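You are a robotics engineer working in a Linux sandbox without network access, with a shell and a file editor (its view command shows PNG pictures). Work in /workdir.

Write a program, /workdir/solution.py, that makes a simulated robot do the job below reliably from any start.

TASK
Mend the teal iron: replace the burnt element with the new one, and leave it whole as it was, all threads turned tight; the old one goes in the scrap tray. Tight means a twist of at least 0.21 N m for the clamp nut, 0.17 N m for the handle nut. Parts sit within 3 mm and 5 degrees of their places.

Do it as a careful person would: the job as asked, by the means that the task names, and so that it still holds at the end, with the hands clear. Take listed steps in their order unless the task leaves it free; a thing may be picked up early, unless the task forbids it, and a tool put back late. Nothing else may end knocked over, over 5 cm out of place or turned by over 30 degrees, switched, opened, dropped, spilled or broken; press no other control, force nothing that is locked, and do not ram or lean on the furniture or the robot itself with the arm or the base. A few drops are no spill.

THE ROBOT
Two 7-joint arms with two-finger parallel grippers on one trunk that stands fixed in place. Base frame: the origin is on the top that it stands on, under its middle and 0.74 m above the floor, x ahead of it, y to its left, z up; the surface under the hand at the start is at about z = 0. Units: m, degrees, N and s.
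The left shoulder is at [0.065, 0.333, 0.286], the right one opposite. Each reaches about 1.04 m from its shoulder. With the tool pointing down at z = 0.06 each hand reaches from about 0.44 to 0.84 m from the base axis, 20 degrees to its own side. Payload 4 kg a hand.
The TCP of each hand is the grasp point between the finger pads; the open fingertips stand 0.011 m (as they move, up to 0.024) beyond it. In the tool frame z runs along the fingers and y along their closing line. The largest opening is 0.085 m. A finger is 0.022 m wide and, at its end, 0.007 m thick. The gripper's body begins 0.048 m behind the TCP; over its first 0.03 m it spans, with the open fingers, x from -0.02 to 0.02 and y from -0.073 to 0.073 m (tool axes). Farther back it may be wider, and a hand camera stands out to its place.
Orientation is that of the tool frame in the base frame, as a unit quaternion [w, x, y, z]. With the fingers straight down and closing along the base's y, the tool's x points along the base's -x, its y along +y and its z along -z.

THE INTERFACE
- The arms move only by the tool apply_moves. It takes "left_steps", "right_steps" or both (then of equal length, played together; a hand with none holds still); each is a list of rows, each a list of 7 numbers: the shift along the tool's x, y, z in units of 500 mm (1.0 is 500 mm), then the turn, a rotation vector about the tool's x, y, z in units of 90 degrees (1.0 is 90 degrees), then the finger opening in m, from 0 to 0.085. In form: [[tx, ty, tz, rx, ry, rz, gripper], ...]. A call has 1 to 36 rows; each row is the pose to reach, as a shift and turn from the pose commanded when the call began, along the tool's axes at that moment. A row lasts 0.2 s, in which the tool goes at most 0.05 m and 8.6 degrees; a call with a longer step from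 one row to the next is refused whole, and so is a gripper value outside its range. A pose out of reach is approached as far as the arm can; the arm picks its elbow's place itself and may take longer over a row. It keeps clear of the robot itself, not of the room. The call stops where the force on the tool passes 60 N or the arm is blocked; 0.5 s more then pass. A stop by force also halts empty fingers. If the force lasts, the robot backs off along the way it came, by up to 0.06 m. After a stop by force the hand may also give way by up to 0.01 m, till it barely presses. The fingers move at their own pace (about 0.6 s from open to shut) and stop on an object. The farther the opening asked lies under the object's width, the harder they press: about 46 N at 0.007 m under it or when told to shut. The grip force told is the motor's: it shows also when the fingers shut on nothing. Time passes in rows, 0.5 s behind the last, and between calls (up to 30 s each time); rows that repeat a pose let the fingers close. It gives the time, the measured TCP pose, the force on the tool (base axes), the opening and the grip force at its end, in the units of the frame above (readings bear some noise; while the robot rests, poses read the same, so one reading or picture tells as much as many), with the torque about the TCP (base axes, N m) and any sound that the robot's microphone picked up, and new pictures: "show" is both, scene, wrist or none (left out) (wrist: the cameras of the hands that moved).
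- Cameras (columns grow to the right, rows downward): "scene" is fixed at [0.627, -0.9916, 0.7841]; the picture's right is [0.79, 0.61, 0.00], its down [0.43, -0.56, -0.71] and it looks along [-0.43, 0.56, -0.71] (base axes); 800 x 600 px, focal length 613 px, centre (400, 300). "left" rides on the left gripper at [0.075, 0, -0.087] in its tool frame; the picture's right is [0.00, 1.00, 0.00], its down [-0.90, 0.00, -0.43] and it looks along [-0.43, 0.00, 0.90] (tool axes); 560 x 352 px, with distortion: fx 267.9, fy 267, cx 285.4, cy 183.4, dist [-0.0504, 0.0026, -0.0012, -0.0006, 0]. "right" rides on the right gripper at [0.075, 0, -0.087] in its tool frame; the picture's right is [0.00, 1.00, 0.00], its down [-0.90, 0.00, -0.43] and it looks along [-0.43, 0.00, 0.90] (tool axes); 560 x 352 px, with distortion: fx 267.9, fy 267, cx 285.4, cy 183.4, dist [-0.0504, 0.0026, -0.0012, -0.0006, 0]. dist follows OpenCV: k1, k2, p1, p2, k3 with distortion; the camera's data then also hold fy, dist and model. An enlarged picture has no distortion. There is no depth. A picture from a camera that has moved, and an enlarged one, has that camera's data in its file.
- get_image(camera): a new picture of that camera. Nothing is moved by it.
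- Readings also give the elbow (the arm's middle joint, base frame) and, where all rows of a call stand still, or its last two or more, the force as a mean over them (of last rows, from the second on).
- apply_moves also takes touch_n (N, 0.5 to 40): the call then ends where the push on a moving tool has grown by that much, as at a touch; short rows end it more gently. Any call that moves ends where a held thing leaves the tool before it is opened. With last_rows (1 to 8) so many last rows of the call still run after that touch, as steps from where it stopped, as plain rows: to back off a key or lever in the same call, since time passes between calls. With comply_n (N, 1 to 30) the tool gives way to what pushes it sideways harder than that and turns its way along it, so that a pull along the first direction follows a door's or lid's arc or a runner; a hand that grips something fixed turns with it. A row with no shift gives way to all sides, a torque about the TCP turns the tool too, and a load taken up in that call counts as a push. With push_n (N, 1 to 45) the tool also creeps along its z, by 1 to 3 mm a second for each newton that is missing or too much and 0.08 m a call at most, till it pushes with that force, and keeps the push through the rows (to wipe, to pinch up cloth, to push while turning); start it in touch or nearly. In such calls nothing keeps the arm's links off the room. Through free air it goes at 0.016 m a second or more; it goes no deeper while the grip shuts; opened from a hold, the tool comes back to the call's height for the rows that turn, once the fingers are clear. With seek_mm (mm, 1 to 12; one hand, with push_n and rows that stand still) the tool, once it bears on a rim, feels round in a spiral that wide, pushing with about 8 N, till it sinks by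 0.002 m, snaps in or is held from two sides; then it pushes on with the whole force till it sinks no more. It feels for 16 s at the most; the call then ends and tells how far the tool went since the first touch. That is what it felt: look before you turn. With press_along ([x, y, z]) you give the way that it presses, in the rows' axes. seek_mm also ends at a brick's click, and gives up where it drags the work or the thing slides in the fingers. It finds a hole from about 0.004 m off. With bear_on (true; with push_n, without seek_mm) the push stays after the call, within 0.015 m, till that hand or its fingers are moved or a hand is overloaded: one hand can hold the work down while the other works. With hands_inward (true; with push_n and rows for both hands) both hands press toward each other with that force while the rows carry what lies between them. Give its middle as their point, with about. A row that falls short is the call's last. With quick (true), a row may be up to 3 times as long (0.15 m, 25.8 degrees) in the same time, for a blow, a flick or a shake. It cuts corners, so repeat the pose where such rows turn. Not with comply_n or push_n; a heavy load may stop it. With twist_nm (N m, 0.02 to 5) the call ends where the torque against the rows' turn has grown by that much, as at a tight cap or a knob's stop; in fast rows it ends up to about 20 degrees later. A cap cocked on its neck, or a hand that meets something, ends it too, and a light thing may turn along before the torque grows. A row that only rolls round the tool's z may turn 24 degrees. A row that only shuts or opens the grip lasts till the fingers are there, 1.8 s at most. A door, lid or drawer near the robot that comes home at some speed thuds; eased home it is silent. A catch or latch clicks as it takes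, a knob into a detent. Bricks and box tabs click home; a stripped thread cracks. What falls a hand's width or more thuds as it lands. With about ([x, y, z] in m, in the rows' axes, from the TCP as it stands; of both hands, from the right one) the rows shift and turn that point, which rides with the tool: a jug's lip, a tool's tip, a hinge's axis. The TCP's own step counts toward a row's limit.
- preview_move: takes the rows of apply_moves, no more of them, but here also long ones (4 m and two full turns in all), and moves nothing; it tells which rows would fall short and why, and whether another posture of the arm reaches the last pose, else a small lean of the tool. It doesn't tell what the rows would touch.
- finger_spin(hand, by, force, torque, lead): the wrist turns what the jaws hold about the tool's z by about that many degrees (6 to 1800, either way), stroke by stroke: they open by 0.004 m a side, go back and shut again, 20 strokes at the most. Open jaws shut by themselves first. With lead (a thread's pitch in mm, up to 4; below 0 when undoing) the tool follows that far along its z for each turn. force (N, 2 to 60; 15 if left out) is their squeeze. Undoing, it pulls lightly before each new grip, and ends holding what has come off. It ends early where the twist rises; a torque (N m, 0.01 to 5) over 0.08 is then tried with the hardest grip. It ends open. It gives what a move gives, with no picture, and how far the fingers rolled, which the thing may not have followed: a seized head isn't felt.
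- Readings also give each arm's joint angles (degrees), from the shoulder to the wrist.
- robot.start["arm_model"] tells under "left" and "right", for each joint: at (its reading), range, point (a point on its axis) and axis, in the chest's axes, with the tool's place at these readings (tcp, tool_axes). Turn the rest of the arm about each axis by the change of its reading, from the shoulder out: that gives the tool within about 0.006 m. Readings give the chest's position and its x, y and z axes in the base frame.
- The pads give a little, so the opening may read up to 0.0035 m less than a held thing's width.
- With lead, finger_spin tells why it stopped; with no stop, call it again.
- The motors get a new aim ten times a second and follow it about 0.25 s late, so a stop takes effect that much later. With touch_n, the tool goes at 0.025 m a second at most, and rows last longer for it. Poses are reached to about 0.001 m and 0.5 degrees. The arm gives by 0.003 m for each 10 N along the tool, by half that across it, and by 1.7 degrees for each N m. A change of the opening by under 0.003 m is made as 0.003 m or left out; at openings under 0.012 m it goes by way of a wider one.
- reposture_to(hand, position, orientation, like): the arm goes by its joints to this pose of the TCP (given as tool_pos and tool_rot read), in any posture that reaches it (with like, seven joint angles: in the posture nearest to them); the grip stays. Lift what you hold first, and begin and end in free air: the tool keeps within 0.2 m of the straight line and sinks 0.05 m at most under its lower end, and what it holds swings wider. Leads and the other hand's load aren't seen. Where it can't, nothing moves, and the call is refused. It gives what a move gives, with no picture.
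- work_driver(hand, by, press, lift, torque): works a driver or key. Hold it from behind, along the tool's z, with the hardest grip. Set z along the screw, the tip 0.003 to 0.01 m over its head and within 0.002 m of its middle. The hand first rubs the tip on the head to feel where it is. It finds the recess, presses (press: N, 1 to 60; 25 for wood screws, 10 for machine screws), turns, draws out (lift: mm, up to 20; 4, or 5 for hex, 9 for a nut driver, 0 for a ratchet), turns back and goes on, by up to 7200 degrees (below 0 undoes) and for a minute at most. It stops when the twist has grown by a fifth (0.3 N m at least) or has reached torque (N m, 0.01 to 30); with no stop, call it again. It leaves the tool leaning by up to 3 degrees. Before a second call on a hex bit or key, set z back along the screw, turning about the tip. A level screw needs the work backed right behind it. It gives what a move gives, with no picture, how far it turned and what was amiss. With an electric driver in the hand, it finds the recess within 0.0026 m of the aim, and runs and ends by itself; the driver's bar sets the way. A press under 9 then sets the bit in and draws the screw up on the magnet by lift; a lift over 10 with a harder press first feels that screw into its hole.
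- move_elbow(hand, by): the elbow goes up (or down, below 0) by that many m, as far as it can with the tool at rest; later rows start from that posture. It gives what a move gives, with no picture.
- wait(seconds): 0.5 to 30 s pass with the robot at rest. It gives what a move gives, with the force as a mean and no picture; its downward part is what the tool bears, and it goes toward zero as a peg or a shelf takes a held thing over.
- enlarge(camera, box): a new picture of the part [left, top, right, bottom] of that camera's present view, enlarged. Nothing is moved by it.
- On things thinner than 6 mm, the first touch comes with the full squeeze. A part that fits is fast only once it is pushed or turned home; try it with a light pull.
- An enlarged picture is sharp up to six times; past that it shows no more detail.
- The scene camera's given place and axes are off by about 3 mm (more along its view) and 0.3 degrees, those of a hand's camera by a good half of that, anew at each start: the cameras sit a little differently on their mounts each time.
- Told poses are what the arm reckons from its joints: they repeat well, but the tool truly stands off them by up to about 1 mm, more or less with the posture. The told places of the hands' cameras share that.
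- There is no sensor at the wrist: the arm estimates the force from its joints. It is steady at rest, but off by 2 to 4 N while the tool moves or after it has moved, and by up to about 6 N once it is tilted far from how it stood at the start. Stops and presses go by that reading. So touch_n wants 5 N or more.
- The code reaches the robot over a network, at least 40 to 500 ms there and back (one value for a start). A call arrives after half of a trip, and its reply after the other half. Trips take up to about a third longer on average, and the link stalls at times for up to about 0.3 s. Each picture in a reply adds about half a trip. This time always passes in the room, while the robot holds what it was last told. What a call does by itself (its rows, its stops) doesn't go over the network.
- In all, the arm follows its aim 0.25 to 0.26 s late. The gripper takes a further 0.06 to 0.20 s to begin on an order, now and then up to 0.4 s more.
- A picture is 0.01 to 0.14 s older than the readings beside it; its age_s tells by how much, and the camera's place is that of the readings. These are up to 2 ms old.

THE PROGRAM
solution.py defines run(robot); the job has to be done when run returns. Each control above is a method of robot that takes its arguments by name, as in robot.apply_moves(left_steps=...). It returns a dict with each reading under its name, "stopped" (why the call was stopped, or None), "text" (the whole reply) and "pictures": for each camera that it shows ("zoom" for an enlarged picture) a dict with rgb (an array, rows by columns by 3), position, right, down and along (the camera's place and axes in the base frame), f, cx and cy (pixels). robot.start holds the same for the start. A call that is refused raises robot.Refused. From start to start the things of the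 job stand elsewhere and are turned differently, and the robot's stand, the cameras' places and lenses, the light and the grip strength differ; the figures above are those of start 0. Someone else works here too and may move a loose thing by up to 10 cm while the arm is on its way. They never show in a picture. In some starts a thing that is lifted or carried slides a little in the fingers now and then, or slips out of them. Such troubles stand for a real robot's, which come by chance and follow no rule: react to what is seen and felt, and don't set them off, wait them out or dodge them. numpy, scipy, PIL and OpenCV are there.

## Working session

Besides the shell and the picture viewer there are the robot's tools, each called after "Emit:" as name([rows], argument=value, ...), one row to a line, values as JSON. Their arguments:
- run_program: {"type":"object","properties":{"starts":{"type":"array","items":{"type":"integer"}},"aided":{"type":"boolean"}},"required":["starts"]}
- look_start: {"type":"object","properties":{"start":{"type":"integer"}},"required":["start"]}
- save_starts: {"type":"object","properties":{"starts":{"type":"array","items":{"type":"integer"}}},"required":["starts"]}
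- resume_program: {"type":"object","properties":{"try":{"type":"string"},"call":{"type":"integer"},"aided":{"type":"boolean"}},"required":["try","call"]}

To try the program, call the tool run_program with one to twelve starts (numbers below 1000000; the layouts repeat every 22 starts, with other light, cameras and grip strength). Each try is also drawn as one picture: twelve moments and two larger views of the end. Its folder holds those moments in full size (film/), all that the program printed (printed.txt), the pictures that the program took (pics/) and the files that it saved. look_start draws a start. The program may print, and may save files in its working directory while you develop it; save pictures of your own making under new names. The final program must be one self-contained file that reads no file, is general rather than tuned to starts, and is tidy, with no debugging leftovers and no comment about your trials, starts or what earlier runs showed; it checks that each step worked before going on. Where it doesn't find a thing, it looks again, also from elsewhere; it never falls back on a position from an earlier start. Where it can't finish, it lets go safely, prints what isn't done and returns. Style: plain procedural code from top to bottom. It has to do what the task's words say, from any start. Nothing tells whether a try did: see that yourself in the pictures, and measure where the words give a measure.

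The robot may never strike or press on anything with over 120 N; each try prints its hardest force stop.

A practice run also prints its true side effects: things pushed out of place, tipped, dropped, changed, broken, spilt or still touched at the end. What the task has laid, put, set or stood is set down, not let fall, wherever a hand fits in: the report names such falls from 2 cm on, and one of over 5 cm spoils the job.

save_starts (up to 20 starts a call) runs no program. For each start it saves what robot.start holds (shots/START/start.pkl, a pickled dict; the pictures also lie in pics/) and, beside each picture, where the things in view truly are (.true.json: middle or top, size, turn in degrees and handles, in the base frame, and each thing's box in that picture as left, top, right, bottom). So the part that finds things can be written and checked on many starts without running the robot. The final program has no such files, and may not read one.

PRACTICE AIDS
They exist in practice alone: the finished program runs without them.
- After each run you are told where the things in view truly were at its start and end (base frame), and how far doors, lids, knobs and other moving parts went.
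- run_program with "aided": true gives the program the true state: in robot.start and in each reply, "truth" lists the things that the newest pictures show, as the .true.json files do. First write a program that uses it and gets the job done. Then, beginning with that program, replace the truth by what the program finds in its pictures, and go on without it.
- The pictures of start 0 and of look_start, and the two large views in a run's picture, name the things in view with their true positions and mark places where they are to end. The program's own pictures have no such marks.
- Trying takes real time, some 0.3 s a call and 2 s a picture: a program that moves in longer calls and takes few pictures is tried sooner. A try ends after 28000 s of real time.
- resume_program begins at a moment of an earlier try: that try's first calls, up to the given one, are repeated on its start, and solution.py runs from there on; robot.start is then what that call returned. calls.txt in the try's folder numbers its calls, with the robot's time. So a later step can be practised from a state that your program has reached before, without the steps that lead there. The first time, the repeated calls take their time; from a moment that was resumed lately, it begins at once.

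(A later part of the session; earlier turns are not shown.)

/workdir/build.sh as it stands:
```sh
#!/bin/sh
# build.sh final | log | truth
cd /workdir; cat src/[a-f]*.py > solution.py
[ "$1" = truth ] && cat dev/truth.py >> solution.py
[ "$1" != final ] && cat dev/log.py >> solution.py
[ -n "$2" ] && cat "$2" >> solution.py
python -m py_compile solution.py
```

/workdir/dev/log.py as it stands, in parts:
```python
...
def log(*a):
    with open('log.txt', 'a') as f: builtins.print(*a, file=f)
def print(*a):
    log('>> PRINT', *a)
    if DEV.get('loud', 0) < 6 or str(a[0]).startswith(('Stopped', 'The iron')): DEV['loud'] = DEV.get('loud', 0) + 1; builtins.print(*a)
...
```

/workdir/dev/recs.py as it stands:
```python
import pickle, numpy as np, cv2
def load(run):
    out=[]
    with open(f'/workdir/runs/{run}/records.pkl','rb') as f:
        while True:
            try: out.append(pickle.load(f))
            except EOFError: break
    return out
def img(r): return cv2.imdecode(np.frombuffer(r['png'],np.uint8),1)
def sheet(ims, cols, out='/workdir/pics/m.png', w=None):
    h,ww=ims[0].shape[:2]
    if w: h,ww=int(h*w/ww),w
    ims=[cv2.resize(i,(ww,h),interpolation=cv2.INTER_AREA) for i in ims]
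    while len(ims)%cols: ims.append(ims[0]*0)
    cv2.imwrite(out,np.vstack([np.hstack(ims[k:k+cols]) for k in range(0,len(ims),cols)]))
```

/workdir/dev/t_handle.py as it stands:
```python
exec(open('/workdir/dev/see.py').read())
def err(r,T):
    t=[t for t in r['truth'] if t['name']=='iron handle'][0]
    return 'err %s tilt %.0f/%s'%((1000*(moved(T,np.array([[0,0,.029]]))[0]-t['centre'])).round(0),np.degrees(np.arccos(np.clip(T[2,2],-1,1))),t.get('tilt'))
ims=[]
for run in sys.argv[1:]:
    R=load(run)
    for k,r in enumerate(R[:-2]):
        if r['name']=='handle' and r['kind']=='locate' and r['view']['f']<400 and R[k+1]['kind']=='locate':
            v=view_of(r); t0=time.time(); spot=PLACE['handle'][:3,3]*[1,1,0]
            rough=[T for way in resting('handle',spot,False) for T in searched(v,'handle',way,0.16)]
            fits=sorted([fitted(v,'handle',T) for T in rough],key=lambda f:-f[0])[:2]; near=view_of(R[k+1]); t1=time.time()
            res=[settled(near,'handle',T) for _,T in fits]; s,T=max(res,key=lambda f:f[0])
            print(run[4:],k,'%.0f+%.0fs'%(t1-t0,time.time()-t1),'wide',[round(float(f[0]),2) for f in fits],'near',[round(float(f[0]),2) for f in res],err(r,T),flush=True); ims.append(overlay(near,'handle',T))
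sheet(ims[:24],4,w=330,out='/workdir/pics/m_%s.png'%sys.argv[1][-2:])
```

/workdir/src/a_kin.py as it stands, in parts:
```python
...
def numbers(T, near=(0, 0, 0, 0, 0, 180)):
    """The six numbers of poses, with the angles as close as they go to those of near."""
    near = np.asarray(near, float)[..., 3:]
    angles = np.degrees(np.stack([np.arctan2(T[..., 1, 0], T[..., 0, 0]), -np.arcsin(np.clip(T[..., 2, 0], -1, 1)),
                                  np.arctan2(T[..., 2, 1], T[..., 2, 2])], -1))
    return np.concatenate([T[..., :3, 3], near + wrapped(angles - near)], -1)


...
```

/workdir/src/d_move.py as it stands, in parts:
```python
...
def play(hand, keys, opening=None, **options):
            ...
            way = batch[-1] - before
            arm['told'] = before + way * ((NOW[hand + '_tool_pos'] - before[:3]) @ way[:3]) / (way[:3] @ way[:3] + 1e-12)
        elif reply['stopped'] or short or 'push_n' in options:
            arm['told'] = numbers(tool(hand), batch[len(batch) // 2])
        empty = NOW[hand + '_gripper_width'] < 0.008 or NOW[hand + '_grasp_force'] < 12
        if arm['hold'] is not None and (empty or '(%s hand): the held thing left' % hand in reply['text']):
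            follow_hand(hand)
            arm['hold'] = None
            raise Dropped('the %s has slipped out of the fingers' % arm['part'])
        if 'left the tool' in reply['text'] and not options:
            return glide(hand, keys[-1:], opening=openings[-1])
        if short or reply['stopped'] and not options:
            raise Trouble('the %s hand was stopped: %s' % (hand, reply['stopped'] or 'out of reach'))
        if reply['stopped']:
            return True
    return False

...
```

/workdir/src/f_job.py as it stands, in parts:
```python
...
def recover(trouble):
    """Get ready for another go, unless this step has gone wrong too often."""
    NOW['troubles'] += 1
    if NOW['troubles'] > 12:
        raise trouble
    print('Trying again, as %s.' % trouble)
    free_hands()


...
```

```bash
cd /workdir; grep -v "^##\|^@@" runs/040_start56/log.txt | awk '{for(i=1;i<=NF;i++) if($i ~ /^T-?[0-9]/) t=$i; if ($4 ~ /wait/) printf " %s", substr(t,2); else printf "\n%s %s %s %s:", $1,$4,$5$6,t}' | tail -45 | cut -c1-150; tail -12 runs/040_start56/log.txt | cut -c1-220
```

```text
565 apply6 {'touch_n':6} T0.03:
566 apply1 p[0.1982,-0.2891, T-0.02: 0.02 0.01 0.02 -0.01 0.04 0.01 0.0 0.01
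576 apply1 p[0.198,-0.289, T0.03:
577 apply24 p[0.1979,-0.2892, T-0.09:
578 apply1 p[0.1991,-0.2888, T-0.07:
579 apply12 p[0.1994,-0.2891, T-0.13:
580 apply12 p[0.1995,-0.289, T-0.1:
581 apply4 p[0.1994,-0.2889, T0.0: -0.01 0.0 0.0 0.0 0.02 0.0 0.05 0.0
591 apply4 p[0.1993,-0.2889, T-0.01: -0.01 -0.02 0.0 0.01 0.01 0.04 0.01 0.02
601 apply4 p[0.1992,-0.2889, T0.05: 0.0 0.02 0.01 0.0 0.02 -0.01 -0.01 0.03
611 apply4 p[0.1988,-0.289, T0.08: 0.0 0.0 0.0 -0.01 0.0 0.02 -0.02 -0.01
621 apply3 p[0.1988,-0.2889, T0.24: 0.01 0.02 0.02 -0.01 -0.02 0.0 -0.02 0.03
631 apply2 p[0.1988,-0.289, T0.37: 0.01 0.01 0.02 0.01 0.02 0.02 0.01 -0.01
641 apply2 p[0.1988,-0.2889, T0.47: 0.02 0.03 0.02 0.01 0.0 -0.01 0.0 0.0
651 apply2 p[0.1989,-0.2888, T0.57: 0.03 0.01 -0.01 0.02 0.0 0.02 0.0 -0.01
661 apply2 p[0.199,-0.2889, T0.57: -0.01 0.01 0.01 0.01 0.03 0.0 0.01 -0.01
671 apply2 p[0.199,-0.2887, T0.41: 0.01 0.0 0.02 0.01 0.02 0.02 0.02 0.02
681 apply2 p[0.1991,-0.2889, T0.32: 0.02 0.0 0.0 -0.01 0.03 0.0 0.01 0.03
691 apply2 p[0.1991,-0.2891, T0.22: 0.01 0.03 0.01 0.01 0.05 0.04 0.02 0.0
701 apply2 p[0.1992,-0.2891, T0.05: 0.02 0.04 -0.01 0.04 0.0 0.03 0.01 0.02
711 apply2 p[0.1992,-0.289, T0.22: 0.02 -0.01 0.0 -0.01 0.01 -0.01 0.02 0.01
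721 apply2 p[0.1993,-0.289, T0.57: -0.02 0.02 0.0 0.01 0.04 -0.02 0.01 0.0
731 apply2 p[0.1993,-0.2889, T0.49: 0.01 -0.01 0.04 0.01 0.01 0.01 0.01 -0.01
741 apply2 p[0.1988,-0.2894, T0.39: 0.02 0.02 0.03 0.02 -0.01 0.0 0.02 0.01
751 apply1 p[0.1986,-0.2894, T0.09:
752 apply6 p[0.1979,-0.2889, T-0.04:
Traceback call last): T-0.04:
File 1955, inrun T-0.04:
try:   T-0.04:
~~~~~~~~~~^^   T-0.04:
File 1973, inexperiment T-0.04:
leave_nut(name,   T-0.04:
~~~~~~~~~^^^^^^^^^^^^   T-0.04:
File 1751, inleave_nut T-0.04:
come_clear(hand)   T-0.04:
~~~~~~~~~~^^^^^^   T-0.04:
File 1448, income_clear T-0.04:
glide(hand,   T-0.04:
~~~~~^^^^^^^^^^^^^^^^^^^^^^^^^^^^^^^^^^^^^^^^^^^   T-0.04:
File 862, inglide T-0.04:
return *keys]]), step,turn)[0, T-0.04:
File 855, inplay T-0.04:
raise hand wasstopped: T-0.04:
<run_path>.Trouble: hand wasstopped: T-0.04:
   T-0.04:
  File "solution.py", line 1751, in leave_nut
    come_clear(hand)
    ~~~~~~~~~~^^^^^^
  File "solution.py", line 1448, in come_clear
    glide(hand, [hovering(ARM[hand]['told'])], 0.02)
    ~~~~~^^^^^^^^^^^^^^^^^^^^^^^^^^^^^^^^^^^^^^^^^^^
  File "solution.py", line 862, in glide
    return play(hand, divided(np.array([[ARM[hand]['told'], *keys]]), step, turn)[0, 1:], opening, **options)
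  File "solution.py", line 855, in play
    raise Trouble('the %s hand was stopped: %s' % (hand, reply['stopped'] or 'out of reach'))
<run_path>.Trouble: the left hand was stopped: out of reach
```

```bash
cd /workdir; grep -il "crack" runs/*/log.txt; cat > /tmp/k.py <<'E'
exec(open('/workdir/dev/see.py').read())
ims=[]
for run in ('039_start50','039_start56','038_start5','038_start44'):
    for r in load(run):
        if r['name']=='knob' and r['kind'] in('sighted',):
            ims.append(img(r)); print(run,[(t['yaw'],t['centre']) for t in r['truth'] if t['name']=='heat knob'], numbers(r['place']['knob'])[3].round())
sheet(ims[:12],3,w=420)
E
python /tmp/k.py
```

```text
039_start50 [(90.0, [0.15, -0.543, 0.069])] 90.0
039_start50 [(90.0, [0.03, -0.682, 0.007])] 90.0
039_start50 [(90.0, [0.03, -0.682, 0.007])] 90.0
039_start56 [(91.0, [0.2, -0.292, 0.069])] 91.0
039_start56 [(90.0, [0.32, -0.404, 0.007])] 91.0
039_start56 [(90.0, [0.32, -0.404, 0.007])] 91.0
038_start5 [(135.0, [0.488, -0.279, 0.069])] 135.0
038_start5 [(135.0, [0.552, -0.47, 0.007])] 135.0
038_start5 [(135.0, [0.552, -0.47, 0.007])] 135.0
038_start44 [(89.0, [0.15, -0.543, 0.069])] 89.0
038_start44 [(89.0, [0.299, -0.652, 0.007])] 89.0
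038_start44 [(89.0, [0.299, -0.652, 0.007])] 89.0
```

View /workdir/pics/m.png

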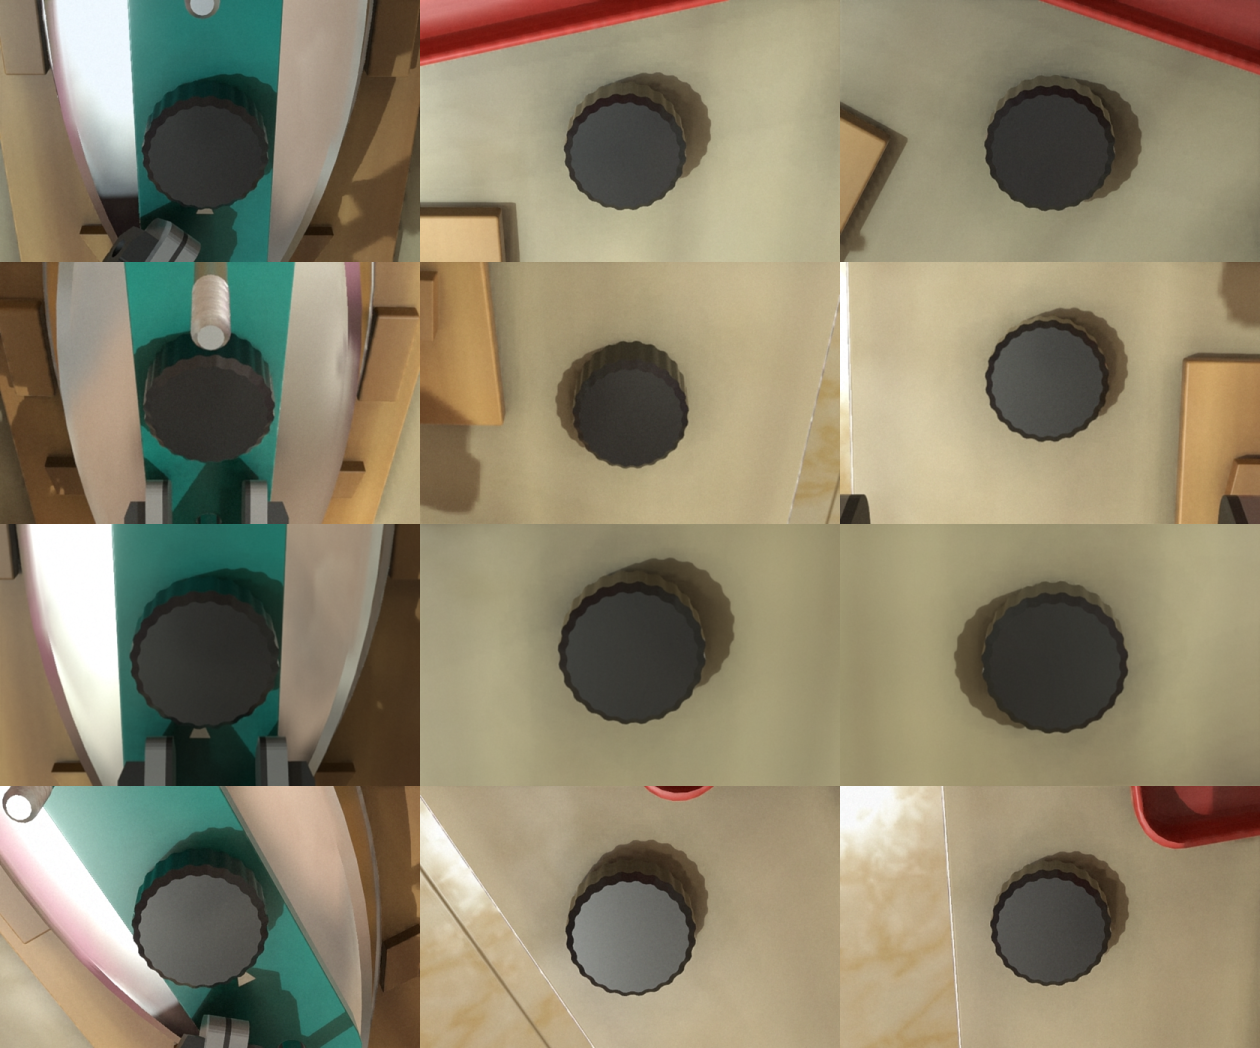

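```bash
cd /workdir; for r in runs/03[3-9]_*; do echo "${r#runs/}: $(grep '>> PRINT' $r/log.txt | sed 's/>> PRINT //; s/Trying again, as //; s/has slipped out of the fingers/SLIP/' | uniq -c | sed 's/^ *1 //; s/^ *//' | tr '\n' ' ' | cut -c1-260)"; done
```

```text
033_start23: The iron is mended. 
033_start24: the handle SLIP the knob does not come up the hood SLIP the fingers did not close on the knob Stopped, as no free way for the left arm. Not done: fit the front nut; fit the rear nut. 
033_start25: The iron is mended. 
033_start28: the handle SLIP 
033_start30: the burnt element clings to the plate the new element does not go home the fingers did not close on the plate the hood SLIP Stopped, as no free way for the left arm. Not done: fit the front nut; fit the rear nut. 
033_start31: the new element does not go home Stopped, as no free way for the left arm. Not done: fit the front nut; fit the rear nut. 
033_start32: the new element has slid in the fingers the fingers did not close on the new element The iron is mended. 
033_start34: Stopped, as no free way for the left arm. Not done: fit the clamp nut; fit the hood; fit the knob; fit the handle; fit the front nut; fit the rear nut. 
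033_start35: the hood found no rest where it should the new element does not go home Stopped, as no way to bring the plate to the iron. Not done: fit the plate; fit the clamp nut; fit the hood; fit the knob; fit the handle; fit the front nut; fit the rear nut. 
033_start40: Stopped, as no free way for the left arm. Not done: fit the clamp nut; fit the hood; fit the knob; fit the handle; fit the front nut; fit the rear nut. 
033_start41: Stopped, as the right arm was stopped: stopped (right hand): the arm was blocked (upper arm on something outside); the commanded pose is now the measured one. Not done: take the rear nut off; take the front nut off; take the handle off; take the knob off; take
033_start43: The iron is mended. 
035_start1: Stopped, as survey only. Not done: take the rear nut off; take the front nut off; take the handle off; take the knob off; take the hood off; take the clamp nut off; take the plate off; scrap the burnt element; fit the new element; fit the plate; fit the clamp 
035_start18: Stopped, as the right camera gets no clear sight of the nuts. Not done: take the rear nut off; take the front nut off; take the handle off; take the knob off; take the hood off; take the clamp nut off; take the plate off; scrap the burnt element; fit the new e
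035_start6: Stopped, as survey only. Not done: take the rear nut off; take the front nut off; take the handle off; take the knob off; take the hood off; take the clamp nut off; take the plate off; scrap the burnt element; fit the new element; fit the plate; fit the clamp 
035_start8: Stopped, as survey only. Not done: take the rear nut off; take the front nut off; take the handle off; take the knob off; take the hood off; take the clamp nut off; take the plate off; scrap the burnt element; fit the new element; fit the plate; fit the clamp 
036_start44: Stopped, as the left arm finds no way: it found no way there; nothing moved. Not done: take the rear nut off; take the front nut off; take the handle off; take the knob off; take the hood off; take the clamp nut off; take the plate off; scrap the burnt element
036_start45: the right arm was stopped: stopped (left hand): the held thing left the tool; the commanded pose is now the measured one The iron is mended. 
036_start46: Stopped, as no spot to lay the hood. Not done: take the rear nut off; take the front nut off; take the handle off; take the knob off; take the hood off; take the clamp nut off; take the plate off; scrap the burnt element; fit the new element; fit the plate; fi
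036_start47: The iron is mended. 
037_start18: the front nut SLIP the hood SLIP the fingers did not close on the clamp nut Stopped, as the clamp nut does not run down its thread. Not done: fit the clamp nut; fit the hood; fit the knob; fit the handle; fit the front nut; fit the rear nut. 
037_start24: the rear nut SLIP Stopped, as the clamp nut does not run down its thread. Not done: fit the clamp nut; fit the hood; fit the knob; fit the handle; fit the front nut; fit the rear nut. 
037_start28: Stopped, as the front nut cannot be undone. Not done: take the front nut off; take the handle off; take the knob off; take the hood off; take the clamp nut off; take the plate off; scrap the burnt element; fit the new element; fit the plate; fit the clamp nut;
037_start3: the new element has slid in the fingers The iron is mended. 
037_start44: 15 the right hand met something on its way down Stopped, as the hood is not on the iron. Not done: fit the hood; fit the knob; fit the handle; fit the front nut; fit the rear nut. 
037_start46: Stopped, as the clamp nut does not run down its thread. Not done: fit the clamp nut; fit the hood; fit the knob; fit the handle; fit the front nut; fit the rear nut. 
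038_start18: TEST: let fall. the fingers did not close on the knob. The iron is mended. 
038_start28: TEST: let fall. the fingers did not close on the handle. the right hand met something on its way down. Stopped, as the handle has no way to the iron. Not done: fit the handle; fit the front nut; fit the rear nut. 
038_start44: TEST: let fall. the right hand met something on its way down. the hood SLIP. the new element SLIP. The iron is mended. 
038_start46: TEST: let fall. the fingers did not close on the handle. The iron is mended. 
038_start5: TEST: let fall. The iron is mended. 
039_start50: The iron is mended. 
039_start56: The iron is mended. 
```

```bash
cd /workdir; ./build.sh log; df -h . | tail -1
```

```text
/dev/vda        252G  4.4G   77G   6% /
```

Emit:
run_program(starts=[52,63,54,51,64,57,53,48], aided=true)

```text
start 52: the program ran to its end; ended at 2444 s after 837 calls; force stops 0; side effects: none; picture: runs/041_start52/film.png
truly, at the start (base frame, m): new element middle [0.317, -0.077, 0.012], turned 52.0 degrees; iron hood middle [0.2, -0.338, 0.039], turned 90.0 degrees; iron handle middle [0.2, -0.342, 0.091], turned 90.0 degrees; heat knob middle [0.2, -0.342, 0.069], turned 90.0 degrees; handle nut middle [0.2, -0.399, 0.127], turned 90.0 degrees; handle nut middle [0.2, -0.285, 0.127], turned 90.0 degrees; scrap tray top [0.153, -0.571, 0.004], turned 88.0 degrees; cockerel latch middle [0.29, -0.74, 0.037], turned 90.0 degrees; scrap tray middle [0.153, -0.571, 0.011], turned 88.0 degrees; brass nut middle [0.19, -0.73, 0.007], turned -90.0 degrees; hinge pin middle [0.29, -0.82, 0.012], turned 90.0 degrees; soleplate middle [0.2, -0.331, 0.07], turned 90.0 degrees; grip pillar middle [0.12, -0.73, 0.023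], turned -90.0 degrees; brass nut middle [0.19, -0.8, 0.007], turned -90.0 degrees; blue reel middle [0.3, 0.08, 0.021], turned -90.0 degrees; draught damper middle [0.29, -0.904, 0.029], turned 90.0 degrees
truly, at the end (base frame, m): new element middle [0.199, -0.338, 0.027], turned 90.0 degrees; iron hood middle [0.199, -0.335, 0.039], turned 89.0 degrees; iron handle middle [0.198, -0.339, 0.091], turned 90.0 degrees; heat knob middle [0.199, -0.34, 0.069], turned 93.0 degrees; handle nut middle [0.199, -0.397, 0.127], turned 50.0 degrees; handle nut middle [0.2, -0.283, 0.127], turned 66.0 degrees; burnt element middle [0.152, -0.573, 0.016], turned -2.0 degrees; scrap tray top [0.153, -0.571, 0.004], turned 88.0 degrees
Trying again, as the fingers did not close on the knob.
The iron is mended.

start 63: the program ran to its end; ended at 2357 s after 687 calls; force stops 0; side effects: none; picture: runs/041_start63/film.png
truly, at the start (base frame, m): new element middle [0.212, -0.02, 0.012], turned -180.0 degrees; iron hood middle [0.2, -0.288, 0.039], turned 90.0 degrees; iron handle middle [0.2, -0.292, 0.091], turned 90.0 degrees; heat knob middle [0.2, -0.292, 0.069], turned 90.0 degrees; handle nut middle [0.2, -0.349, 0.127], turned 90.0 degrees; handle nut middle [0.2, -0.235, 0.127], turned 90.0 degrees; scrap tray top [0.162, -0.549, 0.004], turned 85.0 degrees; cockerel latch middle [0.29, -0.69, 0.037], turned 90.0 degrees; soleplate middle [0.2, -0.281, 0.07], turned 90.0 degrees; scrap tray middle [0.162, -0.549, 0.011], turned 85.0 degrees; blue reel middle [0.3, 0.13, 0.021], turned -90.0 degrees; brass nut middle [0.19, -0.68, 0.007], turned -90.0 degrees; hinge pin middle [0.29, -0.77, 0.012], turned 90.0 degrees
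truly, at the end (base frame, m): new element middle [0.2, -0.288, 0.027], turned 89.0 degrees; iron hood middle [0.199, -0.285, 0.039], turned 89.0 degrees; iron handle middle [0.199, -0.29, 0.091], turned 89.0 degrees; heat knob middle [0.199, -0.29, 0.069], turned 89.0 degrees; handle nut middle [0.198, -0.347, 0.127], turned 62.0 degrees; handle nut middle [0.2, -0.233, 0.127], turned 62.0 degrees; burnt element middle [0.161, -0.551, 0.016], turned -5.0 degrees; scrap tray top [0.162, -0.549, 0.004], turned 85.0 degrees
Trying again, as the left arm was stopped: stopped (right hand): the held thing left the tool; the commanded pose is now the measured one.
The iron is mended.

start 54: the program ran to its end; ended at 2770 s after 917 calls; force stops 0; side effects: none; picture: runs/041_start54/film.png
truly, at the start (base frame, m): new element middle [0.198, -0.267, 0.012], turned 83.0 degrees; iron hood middle [0.15, -0.538, 0.039], turned 90.0 degrees; iron handle middle [0.15, -0.542, 0.091], turned 90.0 degrees; heat knob middle [0.15, -0.542, 0.069], turned 90.0 degrees; handle nut middle [0.15, -0.599, 0.127], turned 90.0 degrees; handle nut middle [0.15, -0.485, 0.127], turned 90.0 degrees; scrap tray top [0.142, -0.782, 0.004], turned 82.0 degrees; scrap tray middle [0.142, -0.782, 0.011], turned 82.0 degrees; soleplate middle [0.15, -0.531, 0.07], turned 90.0 degrees; grip pillar middle [0.07, -0.93, 0.023], turned -90.0 degrees; red reel middle [0.25, -0.045, 0.021], turned -90.0 degrees; blue reel middle [0.25, -0.12, 0.021], turned -90.0 degrees; leaflet middle [-0.168, -0.426, 0.133], turned 78.0 degrees; yellow bobbin middle [0.26, 0.025, 0.006], turned -90.0 degrees; brass nut middle [0.14, -0.93, 0.007], turned -90.0 degrees; cockerel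 latch middle [0.24, -0.94, 0.037], turned 90.0 degrees
truly, at the end (base frame, m): iron hood middle [0.152, -0.539, 0.039], turned 90.0 degrees; iron handle middle [0.152, -0.542, 0.091], turned 89.0 degrees; heat knob middle [0.151, -0.542, 0.069], turned 89.0 degrees; handle nut middle [0.15, -0.599, 0.127], turned 54.0 degrees; handle nut middle [0.151, -0.485, 0.127], turned 73.0 degrees; burnt element middle [0.144, -0.785, 0.016], turned 173.0 degrees; scrap tray top [0.142, -0.782, 0.004], turned 82.0 degrees
Trying again, as the fingers did not close on the rear nut.
The iron is mended.

start 51: the program ran to its end; ended at 2259 s after 658 calls; force stops 0; side effects: none; picture: runs/041_start51/film.png
truly, at the start (base frame, m): new element middle [0.351, -0.056, 0.012], turned -35.0 degrees; iron hood middle [0.486, -0.275, 0.039], turned 135.0 degrees; iron handle middle [0.489, -0.278, 0.091], turned 135.0 degrees; heat knob middle [0.489, -0.278, 0.069], turned 135.0 degrees; handle nut middle [0.529, -0.318, 0.127], turned 135.0 degrees; handle nut middle [0.449, -0.238, 0.127], turned 135.0 degrees; scrap tray top [0.63, -0.419, 0.004], turned 129.0 degrees; leaflet middle [0.302, -0.513, 0.133], turned 146.0 degrees; soleplate middle [0.481, -0.27, 0.07], turned 135.0 degrees; scrap tray middle [0.63, -0.419, 0.011], turned 129.0 degrees; reel pin middle [0.205, -0.057, 0.044], turned -45.0 degrees; blue reel middle [0.261, 0.091, 0.021], turned -45.0 degrees; yellow reel middle [0.208, 0.038, 0.021], turned -45.0 degrees; reel pin middle [0.169, -0.022, 0.044], turned -45.0 degrees
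truly, at the end (base frame, m): new element middle [0.486, -0.274, 0.028], turned 135.0 degrees; iron hood middle [0.485, -0.273, 0.039], turned 135.0 degrees; iron handle middle [0.488, -0.275, 0.091], turned 135.0 degrees; heat knob middle [0.487, -0.276, 0.069], turned 135.0 degrees; handle nut middle [0.528, -0.316, 0.127], turned 113.0 degrees; handle nut middle [0.447, -0.236, 0.127], turned 122.0 degrees; burnt element middle [0.629, -0.42, 0.016], turned 39.0 degrees; scrap tray top [0.63, -0.419, 0.004], turned 129.0 degrees
Trying again, as the fingers did not close on the clamp nut.
Trying again, as the handle has slid in the fingers.
The iron is mended.

start 64: the program ran to its end; ended at 2111 s after 664 calls; force stops 0; side effects: none; picture: runs/041_start64/film.png
truly, at the start (base frame, m): new element middle [0.205, -0.082, 0.012], turned 166.0 degrees; iron hood middle [0.2, -0.288, 0.039], turned 90.0 degrees; iron handle middle [0.2, -0.292, 0.091], turned 90.0 degrees; heat knob middle [0.2, -0.292, 0.069], turned 90.0 degrees; handle nut middle [0.2, -0.349, 0.127], turned 90.0 degrees; handle nut middle [0.2, -0.235, 0.127], turned 90.0 degrees; scrap tray top [0.221, -0.511, 0.004], turned 106.0 degrees; blue reel middle [0.3, 0.13, 0.021], turned -90.0 degrees; reel pin middle [0.155, 0.065, 0.044], turned -90.0 degrees; yellow reel middle [0.225, 0.13, 0.021], turned -90.0 degrees; scrap tray middle [0.221, -0.511, 0.011], turned 106.0 degrees; cockerel latch middle [0.29, -0.69, 0.037], turned 90.0 degrees; reel pin middle [0.155, 0.115, 0.044], turned -90.0 degrees; red reel middle [0.3, 0.205, 0.021], turned -90.0 degrees; soleplate middle [0.2, -0.281, 0.07], turned 90.0 degrees
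truly, at the end (base frame, m): new element middle [0.2, -0.288, 0.027], turned 89.0 degrees; iron hood middle [0.199, -0.287, 0.039], turned 89.0 degrees; iron handle middle [0.2, -0.292, 0.091], turned 90.0 degrees; heat knob middle [0.2, -0.291, 0.069], turned 88.0 degrees; handle nut middle [0.199, -0.348, 0.127], turned 63.0 degrees; handle nut middle [0.201, -0.234, 0.127], turned 77.0 degrees; burnt element middle [0.222, -0.513, 0.016], turned 16.0 degrees; scrap tray top [0.221, -0.511, 0.004], turned 106.0 degrees
The iron is mended.

start 57: the program ran to its end; ended at 2736 s after 912 calls; force stops 0; side effects: none; picture: runs/041_start57/film.png
truly, at the start (base frame, m): new element middle [0.226, -0.286, 0.012], turned 46.0 degrees; iron hood middle [0.15, -0.538, 0.039], turned 90.0 degrees; iron handle middle [0.15, -0.542, 0.091], turned 90.0 degrees; heat knob middle [0.15, -0.542, 0.069], turned 90.0 degrees; handle nut middle [0.15, -0.599, 0.127], turned 90.0 degrees; handle nut middle [0.15, -0.485, 0.127], turned 90.0 degrees; scrap tray top [0.118, -0.762, 0.004], turned 68.0 degrees; scrap tray middle [0.118, -0.762, 0.011], turned 68.0 degrees; soleplate middle [0.15, -0.53, 0.07], turned 90.0 degrees; leaflet middle [-0.156, -0.515, 0.133], turned 99.0 degrees; red reel middle [0.25, -0.045, 0.021], turned -90.0 degrees; yellow bobbin middle [0.26, 0.025, 0.006], turned -90.0 degrees; grip pillar middle [0.07, -0.93, 0.023], turned -90.0 degrees; blue reel middle [0.25, -0.12, 0.021], turned -90.0 degrees
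truly, at the end (base frame, m): iron hood middle [0.149, -0.537, 0.039], turned 89.0 degrees; iron handle middle [0.148, -0.541, 0.091], turned 89.0 degrees; heat knob middle [0.15, -0.543, 0.069], turned 87.0 degrees; handle nut middle [0.149, -0.599, 0.127], turned 62.0 degrees; handle nut middle [0.151, -0.486, 0.127], turned 9.0 degrees; burnt element middle [0.115, -0.763, 0.016], turned 158.0 degrees; scrap tray top [0.118, -0.762, 0.004], turned 68.0 degrees
The iron is mended.

start 53: the program ran to its end; ended at 2453 s after 763 calls; force stops 0; side effects: none; picture: runs/041_start53/film.png
truly, at the start (base frame, m): new element middle [0.311, -0.116, 0.012], turned 81.0 degrees; iron hood middle [0.2, -0.338, 0.039], turned 90.0 degrees; iron handle middle [0.2, -0.342, 0.091], turned 90.0 degrees; heat knob middle [0.2, -0.342, 0.069], turned 90.0 degrees; handle nut middle [0.2, -0.399, 0.127], turned 90.0 degrees; handle nut middle [0.2, -0.285, 0.127], turned 90.0 degrees; scrap tray middle [0.215, -0.552, 0.011], turned 85.0 degrees; blue reel middle [0.3, 0.08, 0.021], turned -90.0 degrees; soleplate middle [0.2, -0.331, 0.07], turned 90.0 degrees; cockerel latch middle [0.29, -0.74, 0.037], turned 90.0 degrees; red reel middle [0.3, 0.155, 0.021], turned -90.0 degrees; yellow reel middle [0.225, 0.08, 0.021], turned -90.0 degrees
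truly, at the end (base frame, m): new element middle [0.2, -0.336, 0.027], turned 91.0 degrees; iron hood middle [0.2, -0.335, 0.039], turned 90.0 degrees; iron handle middle [0.201, -0.341, 0.091], turned 90.0 degrees; heat knob middle [0.2, -0.34, 0.069], turned 91.0 degrees; handle nut middle [0.201, -0.397, 0.127], turned 63.0 degrees; handle nut middle [0.2, -0.283, 0.127], turned 74.0 degrees; burnt element middle [0.216, -0.553, 0.016], turned 176.0 degrees; scrap tray top [0.215, -0.552, 0.004], turned 85.0 degrees
The iron is mended.

start 48: the program ran to its end; ended at 2177 s after 612 calls; force stops 0; side effects: none; picture: runs/041_start48/film.png
truly, at the start (base frame, m): new element middle [0.348, -0.031, 0.012], turned -67.0 degrees; iron hood middle [0.486, -0.275, 0.039], turned 135.0 degrees; iron handle middle [0.489, -0.278, 0.091], turned 135.0 degrees; heat knob middle [0.489, -0.278, 0.069], turned 135.0 degrees; handle nut middle [0.529, -0.318, 0.127], turned 135.0 degrees; handle nut middle [0.449, -0.238, 0.127], turned 135.0 degrees; scrap tray top [0.703, -0.429, 0.004], turned 126.0 degrees; leaflet middle [0.277, -0.542, 0.133], turned 147.0 degrees; soleplate middle [0.481, -0.27, 0.07], turned 135.0 degrees; blue reel middle [0.261, 0.091, 0.021], turned -45.0 degrees; reel pin middle [0.205, -0.057, 0.044], turned -45.0 degrees; yellow reel middle [0.208, 0.038, 0.021], turned -45.0 degrees
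truly, at the end (base frame, m): iron hood middle [0.485, -0.276, 0.039], turned 134.0 degrees; iron handle middle [0.487, -0.279, 0.091], turned 134.0 degrees; heat knob middle [0.488, -0.278, 0.069], turned 134.0 degrees; handle nut middle [0.528, -0.319, 0.127], turned 112.0 degrees; handle nut middle [0.448, -0.237, 0.127], turned 105.0 degrees; burnt element middle [0.703, -0.431, 0.016], turned 36.0 degrees; scrap tray top [0.703, -0.429, 0.004], turned 126.0 degrees
The iron is mended.
```

```bash
cd /workdir; grep -B9 -A14 "PRINT Trying" runs/041_start63/log.txt | sed 's/F\[.*w0/w0/; s/q\[[^]]*\]//; s/  */ /g' | cut -c1-230; for r in 52 54 51; do echo == $r; grep -B6 -A8 -m1 "PRINT Trying" runs/041_start$r/log.txt | sed 's/F\[.*w0/w0/; s/q\[[^]]*\]//; s/  */ /g' | cut -c1-200; done
```

```text
178 [725] r repos0 {'like': [-64.0, 28.0, 0.0, 128.0, -19.0, 68.0, -11.0]} p[0.2013, -0.404, 0.1548] a[-89.1, 45.0, 180.5] w0.0384 
179 [726] r apply1 p[0.2013, -0.4041, 0.1546] a[-89.4, 44.9, 179.9] w0.0244 
180 [728] r apply7 p[0.2003, -0.34, 0.0904] a[-89.4, 45.0, 179.8] w0.0244 
181 [730] r apply6 {'touch_n': 6} p[0.2004, -0.3405, 0.0868] a[-89.4, 45.0, 180.0] w0.0244 row 5 (right hand): TOUCH 
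182 [732] r apply5 {'push_n': 45, 'bear_on': True} p[0.1995, -0.3393, 0.086] a[-89.1, 46.1, 180.3] w0.0235 
## [732] approach knob
183 [734] l repos0 {'like': [74.0, 36.0, 0.0, 87.0, -11.0, 34.0, 23.0]} p[0.4883, 0.3902, 0.5503] a[1.8, -20.7, 181.9] w0.042 ght hand): the held thing left the tool 
184 [736] r apply8 p[0.2019, -0.3642, 0.1] a[-89.7, 44.1, 179.9] w0.0244 row 4 (right hand): the held thing left the tool 
185 [737] r apply3 p[0.201, -0.4045, 0.155] a[-89.6, 44.7, 180.2] w0.0239 
>> PRINT Trying again, as the left arm was stopped: stopped (right hand): the held thing left the tool; the commanded pose is now the measured one.
## [737] free_hands
186 [739] r apply4 p[0.2008, -0.4042, 0.2148] a[-89.6, 44.6, 180.1] w0.0239 
187 [743] r repos0 {'like': [-80.0, 0.0, 0.0, 55.0, 0.0, 100.0, 0.0]} p[0.1283, -0.7119, 0.6067] a[-80.2, -24.9, 180.2] w0.0239 
188 [749] l repos0 {'like': [64.0, 45.0, -0.0, 47.0, -4.0, 88.0, -94.0]} p[0.303, -0.2341, 0.2654] a[30.1, 4.4, 180.1] w0.042 
189 [751] l apply1 p[0.3032, -0.234, 0.2655] a[30.1, 4.4, 180.1] w0.0853 
@@ locate knob #33 2s None scores [0.38, 0.38, 0.0, 0.46, 0.22, 0.21, 0.69] [ 0.2003 -0.2934 0.062 90.5955 0. 0. ] moved 0.3 err [ 0.3 -0.4 0. ] yaw 0.0 tilt 0
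## [751] plan_route knob bench
 -> 0.5s {'keys': [[0.2, -0.287, 0.09, 90.595, 24.0, 180.0], [0.32, -0.395, 0.028, 90.595, 24.0, 180.0]], 'cost': -0.974}
## [751] attempt knob
## [751] pull_knob
194 [761] l repos0 {'like': [-20.0, 0.0, 0.0, 55.0, 0.0, 100.0, 0.0]} p[0.4249, 0.4613, 0.6065] a[19.9, -25.0, 180.1] w0.0853 
195 [765] r repos0 {'like': [-64.0, 28.0, 0.0, 128.0, -19.0, 68.0, -11.0]} p[0.2011, -0.4043, 0.1544] a[-89.3, 44.8, 179.9] w0.0239 
196 [766] r apply1 p[0.2011, -0.4042, 0.1544] a[-89.2, 44.9, 180.0] w0.0239 
197 [768] r apply7 p[0.2005, -0.3401, 0.0909] a[-89.3, 44.9, 179.8] w0.0239 
== 52
566 [1726] l repos0 {'like': [66.0, 60.0, -0.0, 39.0, -11.0, 60.0, 27.0]} p[0.3287, -0.4143, 0.1699] a[-89.7, -23.7, 180.0] w0.0483 
567 [1727] l apply1 p[0.3287, -0.4142, 0.1704] a[-89.7, -23.7, 180.0] w0.0483 
@@ sighted knob #70 0s True scores [0.73] [ 0.3284 -0.4218 0. 90.3723 0. 0. ] moved 1.1 err [-0.6 2.2 0. ] yaw 0.0 tilt 0
569 [1728] l apply1 p[0.328, -0.4156, 0.1702] a[-89.7, -23.7, 180.0] w0.0483 
570 [1734] l apply8 {'touch_n': 6} p[0.3283, -0.4153, 0.0271] a[-89.7, -23.7, 180.0] w0.0483 
571 [1736] l apply1 p[0.3282, -0.4153, 0.0275] a[-89.7, -23.7, 180.0] w0.0 
>> PRINT Trying again, as the fingers did not close on the knob.
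## [1736] free_hands
572 [1737] l apply1 p[0.3282, -0.4153, 0.0275] a[-89.7, -23.7, 180.0] w0.012 
573 [1739] l apply8 p[0.3282, -0.415, 0.1701] a[-89.7, -23.7, 180.0] w0.012 
574 [1743] l repos0 {'like': [-10.0, 0.0, 0.0, 55.0, 0.0, 100.0, 0.0]} p[0.4423, 0.3958, 0.6065] a[10.1, -25.3, 179.7] w0.012 
575 [1748] r repos0 {'like': [-17.0, -2.0, 0.0, 113.0, 11.0, 66.0, -77.0]} p[0.3284, -0.4672, 0.287] a[-89.9, -10.7, 180.1] w0.0495 
576 [1749] r apply1 p[0.3284, -0.4673, 0.287] a[-89.9, -10.7, 180.1] w0.0852 
@@ locate knob #73 1s None scores [0.85, 0.85, 0.85, 0.42, 0.75, 0.75] [ 0.2985 -0.4909 0. 90.3723 0. 0. ] moved 75.3 err [-1.5 -0.9 0. ] yaw 0.0 tilt 0
## [1749] plan_route knob iron
== 54
839 [2475] r repos0 {'like': [-94.0, 20.0, 25.0, 111.0, -11.0, 51.0, -116.0]} p[-0.0875, -0.6825, 0.1697] a[120.3, 0.0, 179.8] w0.0383 
840 [2476] r apply1 p[-0.0871, -0.6827, 0.1701] a[120.3, 0.1, 179.8] w0.0383 
@@ sighted rear nut #102 0s True scores [0.66] [-0.0869 -0.6831 0. 90.1711 0. 0. ] moved 0.4 err [ 2.1 -1.1 0. ] yaw 0.0 tilt 0
842 [2478] r apply1 p[-0.0871, -0.6827, 0.17] a[120.3, 0.0, 179.8] w0.0383 
843 [2485] r apply8 {'touch_n': 6} p[-0.0866, -0.6829, 0.0267] a[120.3, 0.0, 179.8] w0.0383 
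844 [2486] r apply1 p[-0.0866, -0.6828, 0.0268] a[120.3, 0.0, 179.8] w0.0 
>> PRINT Trying again, as the fingers did not close on the rear nut.
## [2486] free_hands
845 [2488] l apply1 p[0.4246, 0.1961, 0.6059] a[-19.8, -25.2, 179.7] w0.0119 
846 [2489] r apply1 p[-0.0866, -0.6828, 0.0268] a[120.3, 0.0, 179.8] w0.0119 
847 [2491] r apply8 p[-0.087, -0.6823, 0.1706] a[120.4, 0.1, 179.9] w0.0119 
848 [2494] r repos0 {'like': [-112.0, 13.0, 0.0, 97.0, 8.0, 77.0, -131.0]} p[-0.1102, -0.6435, 0.2872] a[119.9, -10.3, 179.9] w0.0119 
849 [2495] r apply1 p[-0.11, -0.6436, 0.2868] a[119.9, -10.3, 179.9] w0.0847 
@@ locate rear nut #105 1s None scores [0.74, 0.74, 0.74, 0.21, 0.64, 0.64] [-0.165 -0.7077 0. 90.1711 0. 0. ] moved 81.9 err [ 3. -0.7 0. ] yaw 0.0 tilt 0
## [2495] plan_route rear nut iron
== 51
363 [1284] r repos0 {'like': [29.0, 32.0, -0.0, 90.0, 0.0, 59.0, -74.0]} p[0.4882, -0.0931, 0.1697] a[-44.9, 0.0, 180.1] w0.0404 
364 [1285] r apply1 p[0.4883, -0.0933, 0.1698] a[-44.9, 0.0, 180.1] w0.0404 
@@ sighted clamp nut #55 0s True scores [0.79] [ 0.4884 -0.0928 0. 135.1048 0. 0. ] moved 0.2 err [-0.6 1.2 -0.5] yaw 0.0 tilt 0
366 [1287] r apply1 p[0.4883, -0.0934, 0.1698] a[-44.9, 0.0, 180.1] w0.0404 
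367 [1294] r apply8 {'touch_n': 6} p[0.4885, -0.0927, 0.0279] a[-44.9, 0.1, 180.1] w0.0404 
368 [1295] r apply1 p[0.4884, -0.0928, 0.028] a[-44.9, 0.0, 180.1] w0.0 
>> PRINT Trying again, as the fingers did not close on the clamp nut.
## [1295] free_hands
369 [1296] r apply1 p[0.4884, -0.0928, 0.0279] a[-44.9, 0.0, 180.1] w0.012 
370 [1298] r apply8 p[0.4884, -0.0932, 0.1703] a[-44.9, 0.0, 180.1] w0.012 
371 [1300] r repos0 {'like': [30.0, 25.0, 0.0, 78.0, 10.0, 71.0, -63.0]} p[0.5281, -0.1158, 0.2873] a[-30.0, -10.2, 180.0] w0.012 
372 [1302] r apply1 p[0.5277, -0.1159, 0.2871] a[-30.1, -10.5, 180.1] w0.0848 
@@ locate clamp nut #58 1s None scores [0.79, 0.18, 0.31, 0.79, 0.74, 0.73] [ 0.4094 -0.0313 0. 135.1048 0. 0. ] moved 100.1 err [-1.6 1.7 -0.5] yaw 0.0 tilt 0
## [1302] plan_route clamp nut iron
 -> 0.4s {'keys': [[0.409, -0.031, 0.028, 15.105, 0.0, 180.0], [0.486, -0.274, 0.065, 15.105, 0.0, 180.0]], 'cost': 0.301}
```

```bash
cd /workdir; python - <<'E'
import re,glob,collections
import numpy as np
S=collections.defaultdict(list)
for p in sorted(glob.glob('runs/04[1]_*/log.txt')+glob.glob('runs/039_*/log.txt')):
    for l in open(p):
        m=re.match(r'@@ (\w+) ([a-z ]+) #(\d+) (\d+)s (\w*) *scores \[(.*?)\].*?err \[(.*?)\] yaw (\S+)',l)
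        if m:
            e=np.array(m[7].split(),float); sc=[float(x) for x in m[6].split(',') if x.strip()]
            S[m[1],m[2]].append((np.hypot(*e[:2]),abs(e[2]),abs(float(m[8])),sc[-1] if sc else 0,int(m[4]),p[9:16],m[3],m[5]))
for k,v in sorted(S.items()):
    a=np.array([x[:5] for x in v]); w=max(v)
    print(k,len(v),'xy med %.1f max %.1f | z max %.1f | yaw max %.1f | score min %.2f med %.2f | cpu max %d'%(np.median(a[:,0]),a[:,0].max(),a[:,1].max(),a[:,2].max(),a[:,3].min(),np.median(a[:,3]),a[:,4].max()),w[5:])
E
```

```text
('calibrate', 'sole') 20 xy med 1.2 max 1.9 | z max 0.0 | yaw max 0.3 | score min 0.48 med 0.67 | cpu max 8 ('start56', '9', 'None')
('check_hold', 'burnt element') 10 xy med 1.0 max 1.7 | z max 1.1 | yaw max 0.5 | score min 0.52 med 0.67 | cpu max 2 ('start52', '54', 'False')
('check_hold', 'clamp nut') 24 xy med 1.1 max 2.7 | z max 1.6 | yaw max 0.0 | score min 0.00 med 0.00 | cpu max 0 ('start54', '45', 'False')
('check_hold', 'front nut') 21 xy med 1.1 max 2.1 | z max 0.8 | yaw max 0.0 | score min 0.00 med 0.00 | cpu max 0 ('start50', '32', 'False')
('check_hold', 'handle') 22 xy med 1.3 max 2.5 | z max 2.1 | yaw max 0.9 | score min 0.41 med 0.68 | cpu max 2 ('start54', '88', 'False')
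('check_hold', 'hood') 20 xy med 1.2 max 2.5 | z max 1.4 | yaw max 0.6 | score min 0.55 med 0.64 | cpu max 2 ('start51', '64', 'False')
('check_hold', 'knob') 22 xy med 1.1 max 4.2 | z max 3.3 | yaw max 0.0 | score min 0.00 med 0.00 | cpu max 0 ('start52', '40', 'False')
('check_hold', 'new element') 17 xy med 1.4 max 2.6 | z max 2.6 | yaw max 0.9 | score min 0.48 med 0.62 | cpu max 2 ('start56', '52', 'False')
('check_hold', 'plate') 20 xy med 1.5 max 2.2 | z max 0.8 | yaw max 0.8 | score min 0.47 med 0.75 | cpu max 2 ('start54', '60', 'False')
('check_hold', 'rear nut') 22 xy med 0.9 max 2.1 | z max 1.3 | yaw max 0.0 | score min 0.00 med 0.00 | cpu max 0 ('start53', '34', 'False')
('element_clings', 'burnt element') 10 xy med 1.2 max 2.2 | z max 0.5 | yaw max 0.8 | score min 0.37 med 0.43 | cpu max 1 ('start54', '48', 'False')
('find_iron', 'sole') 9 xy med 5.3 max 17.1 | z max 0.0 | yaw max 0.9 | score min 0.49 med 0.59 | cpu max 8 ('start63', '1', '')
('locate', 'clamp nut') 1 xy med 2.3 max 2.3 | z max 0.5 | yaw max 0.0 | score min 0.73 med 0.73 | cpu max 1 ('start51', '58', 'None')
('locate', 'handle') 1 xy med 1.6 max 1.6 | z max 0.0 | yaw max 0.5 | score min 0.77 med 0.77 | cpu max 19 ('start51', '73', 'None')
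('locate', 'knob') 2 xy med 1.1 max 1.7 | z max 0.0 | yaw max 0.0 | score min 0.69 med 0.72 | cpu max 2 ('start52', '73', 'None')
('locate', 'new element') 10 xy med 1.6 max 3.0 | z max 0.5 | yaw max 0.7 | score min 0.68 med 0.75 | cpu max 13 ('start48', '22', 'None')
('locate', 'rear nut') 1 xy med 3.1 max 3.1 | z max 0.0 | yaw max 0.0 | score min 0.64 med 0.64 | cpu max 1 ('start54', '105', 'None')
('locate', 'tray') 10 xy med 2.1 max 3.4 | z max 0.0 | yaw max 0.5 | score min 0.80 med 0.85 | cpu max 6 ('start57', '19', 'None')
('sighted', 'burnt element') 20 xy med 1.3 max 2.4 | z max 0.5 | yaw max 0.7 | score min 0.53 med 0.66 | cpu max 0 ('start56', '45', 'True')
('sighted', 'clamp nut') 98 xy med 1.2 max 2.8 | z max 0.5 | yaw max 0.0 | score min 0.58 med 0.69 | cpu max 0 ('start52', '45', 'True')
('sighted', 'front nut') 89 xy med 1.3 max 2.6 | z max 0.5 | yaw max 0.0 | score min 0.52 med 0.65 | cpu max 0 ('start54', '35', 'True')
('sighted', 'handle') 31 xy med 0.9 max 2.2 | z max 0.0 | yaw max 0.7 | score min 0.57 med 0.78 | cpu max 0 ('start48', '29', 'True')
('sighted', 'hood') 30 xy med 1.5 max 3.2 | z max 0.0 | yaw max 0.9 | score min 0.42 med 0.76 | cpu max 0 ('start56', '34', 'True')
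('sighted', 'knob') 31 xy med 1.4 max 3.5 | z max 0.0 | yaw max 0.0 | score min 0.55 med 0.69 | cpu max 0 ('start52', '40', 'True')
('sighted', 'new element') 20 xy med 1.3 max 2.4 | z max 0.5 | yaw max 0.7 | score min 0.64 med 0.70 | cpu max 1 ('start52', '20', 'True')
('sighted', 'plate') 30 xy med 1.3 max 2.3 | z max 0.5 | yaw max 0.8 | score min 0.64 med 0.71 | cpu max 0 ('start48', '52', 'True')
('sighted', 'rear nut') 84 xy med 1.3 max 2.7 | z max 0.5 | yaw max 0.0 | score min 0.47 med 0.62 | cpu max 0 ('start52', '33', 'True')
('sighted', 'sole') 85 xy med 1.3 max 3.1 | z max 0.0 | yaw max 2.3 | score min 0.41 med 0.66 | cpu max 1 ('start48', '68', 'True')
('sighted', 'tray') 10 xy med 1.6 max 3.5 | z max 0.0 | yaw max 0.6 | score min 0.71 med 0.75 | cpu max 0 ('start57', '53', 'True')
```

```bash
cd /workdir; ls /tmp/mounts.pkl; timeout 560 python dev/t_handle.py 038_start28 2>&1 | tail -20
```

```text
/tmp/mounts.pkl
start28 41 8+4s wide [0.5, 0.5] near [-0.06, -0.06] err [-47. 115.  11.] tilt 172/54
start28 83 6+5s wide [0.51, 0.51] near [0.62, 0.46] err [-1.  0.  1.] tilt 59/58
start28 86 6+7s wide [0.55, 0.53] near [0.42, 0.47] err [ 4.  1. -2.] tilt 74/58
start28 90 5+7s wide [0.52, 0.51] near [0.48, 0.48] err [-4. -1.  3.] tilt 99/58
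start28 94 6+7s wide [0.53, 0.48] near [0.49, 0.69] err [-1.  1.  0.] tilt 60/58
start28 98 6+7s wide [0.53, 0.53] near [0.48, 0.48] err [-3. -1.  0.] tilt 100/58
start28 101 6+7s wide [0.43, 0.4] near [0.44, 0.31] err [-3. -1. -5.] tilt 100/63
start28 104 5+7s wide [0.45, 0.45] near [0.56, 0.47] err [ -0.   3. -12.] tilt 77/63
start28 108 6+3s wide [0.43, 0.41] near [-0.06, -0.06] err [-30.   0.  11.] tilt 159/63
start28 111 6+7s wide [0.45, 0.45] near [0.42, 0.57] err [ -0.   2. -11.] tilt 77/63
start28 116 5+7s wide [0.73, 0.73] near [0.61, 0.61] err [-3.  1.  0.] tilt 180/180
start28 119 6+7s wide [0.7, 0.7] near [0.68, 0.68] err [ 0. -1.  0.] tilt 180/180
start28 122 6+7s wide [0.73, 0.73] near [0.61, 0.61] err [-3.  1.  0.] tilt 180/180
```

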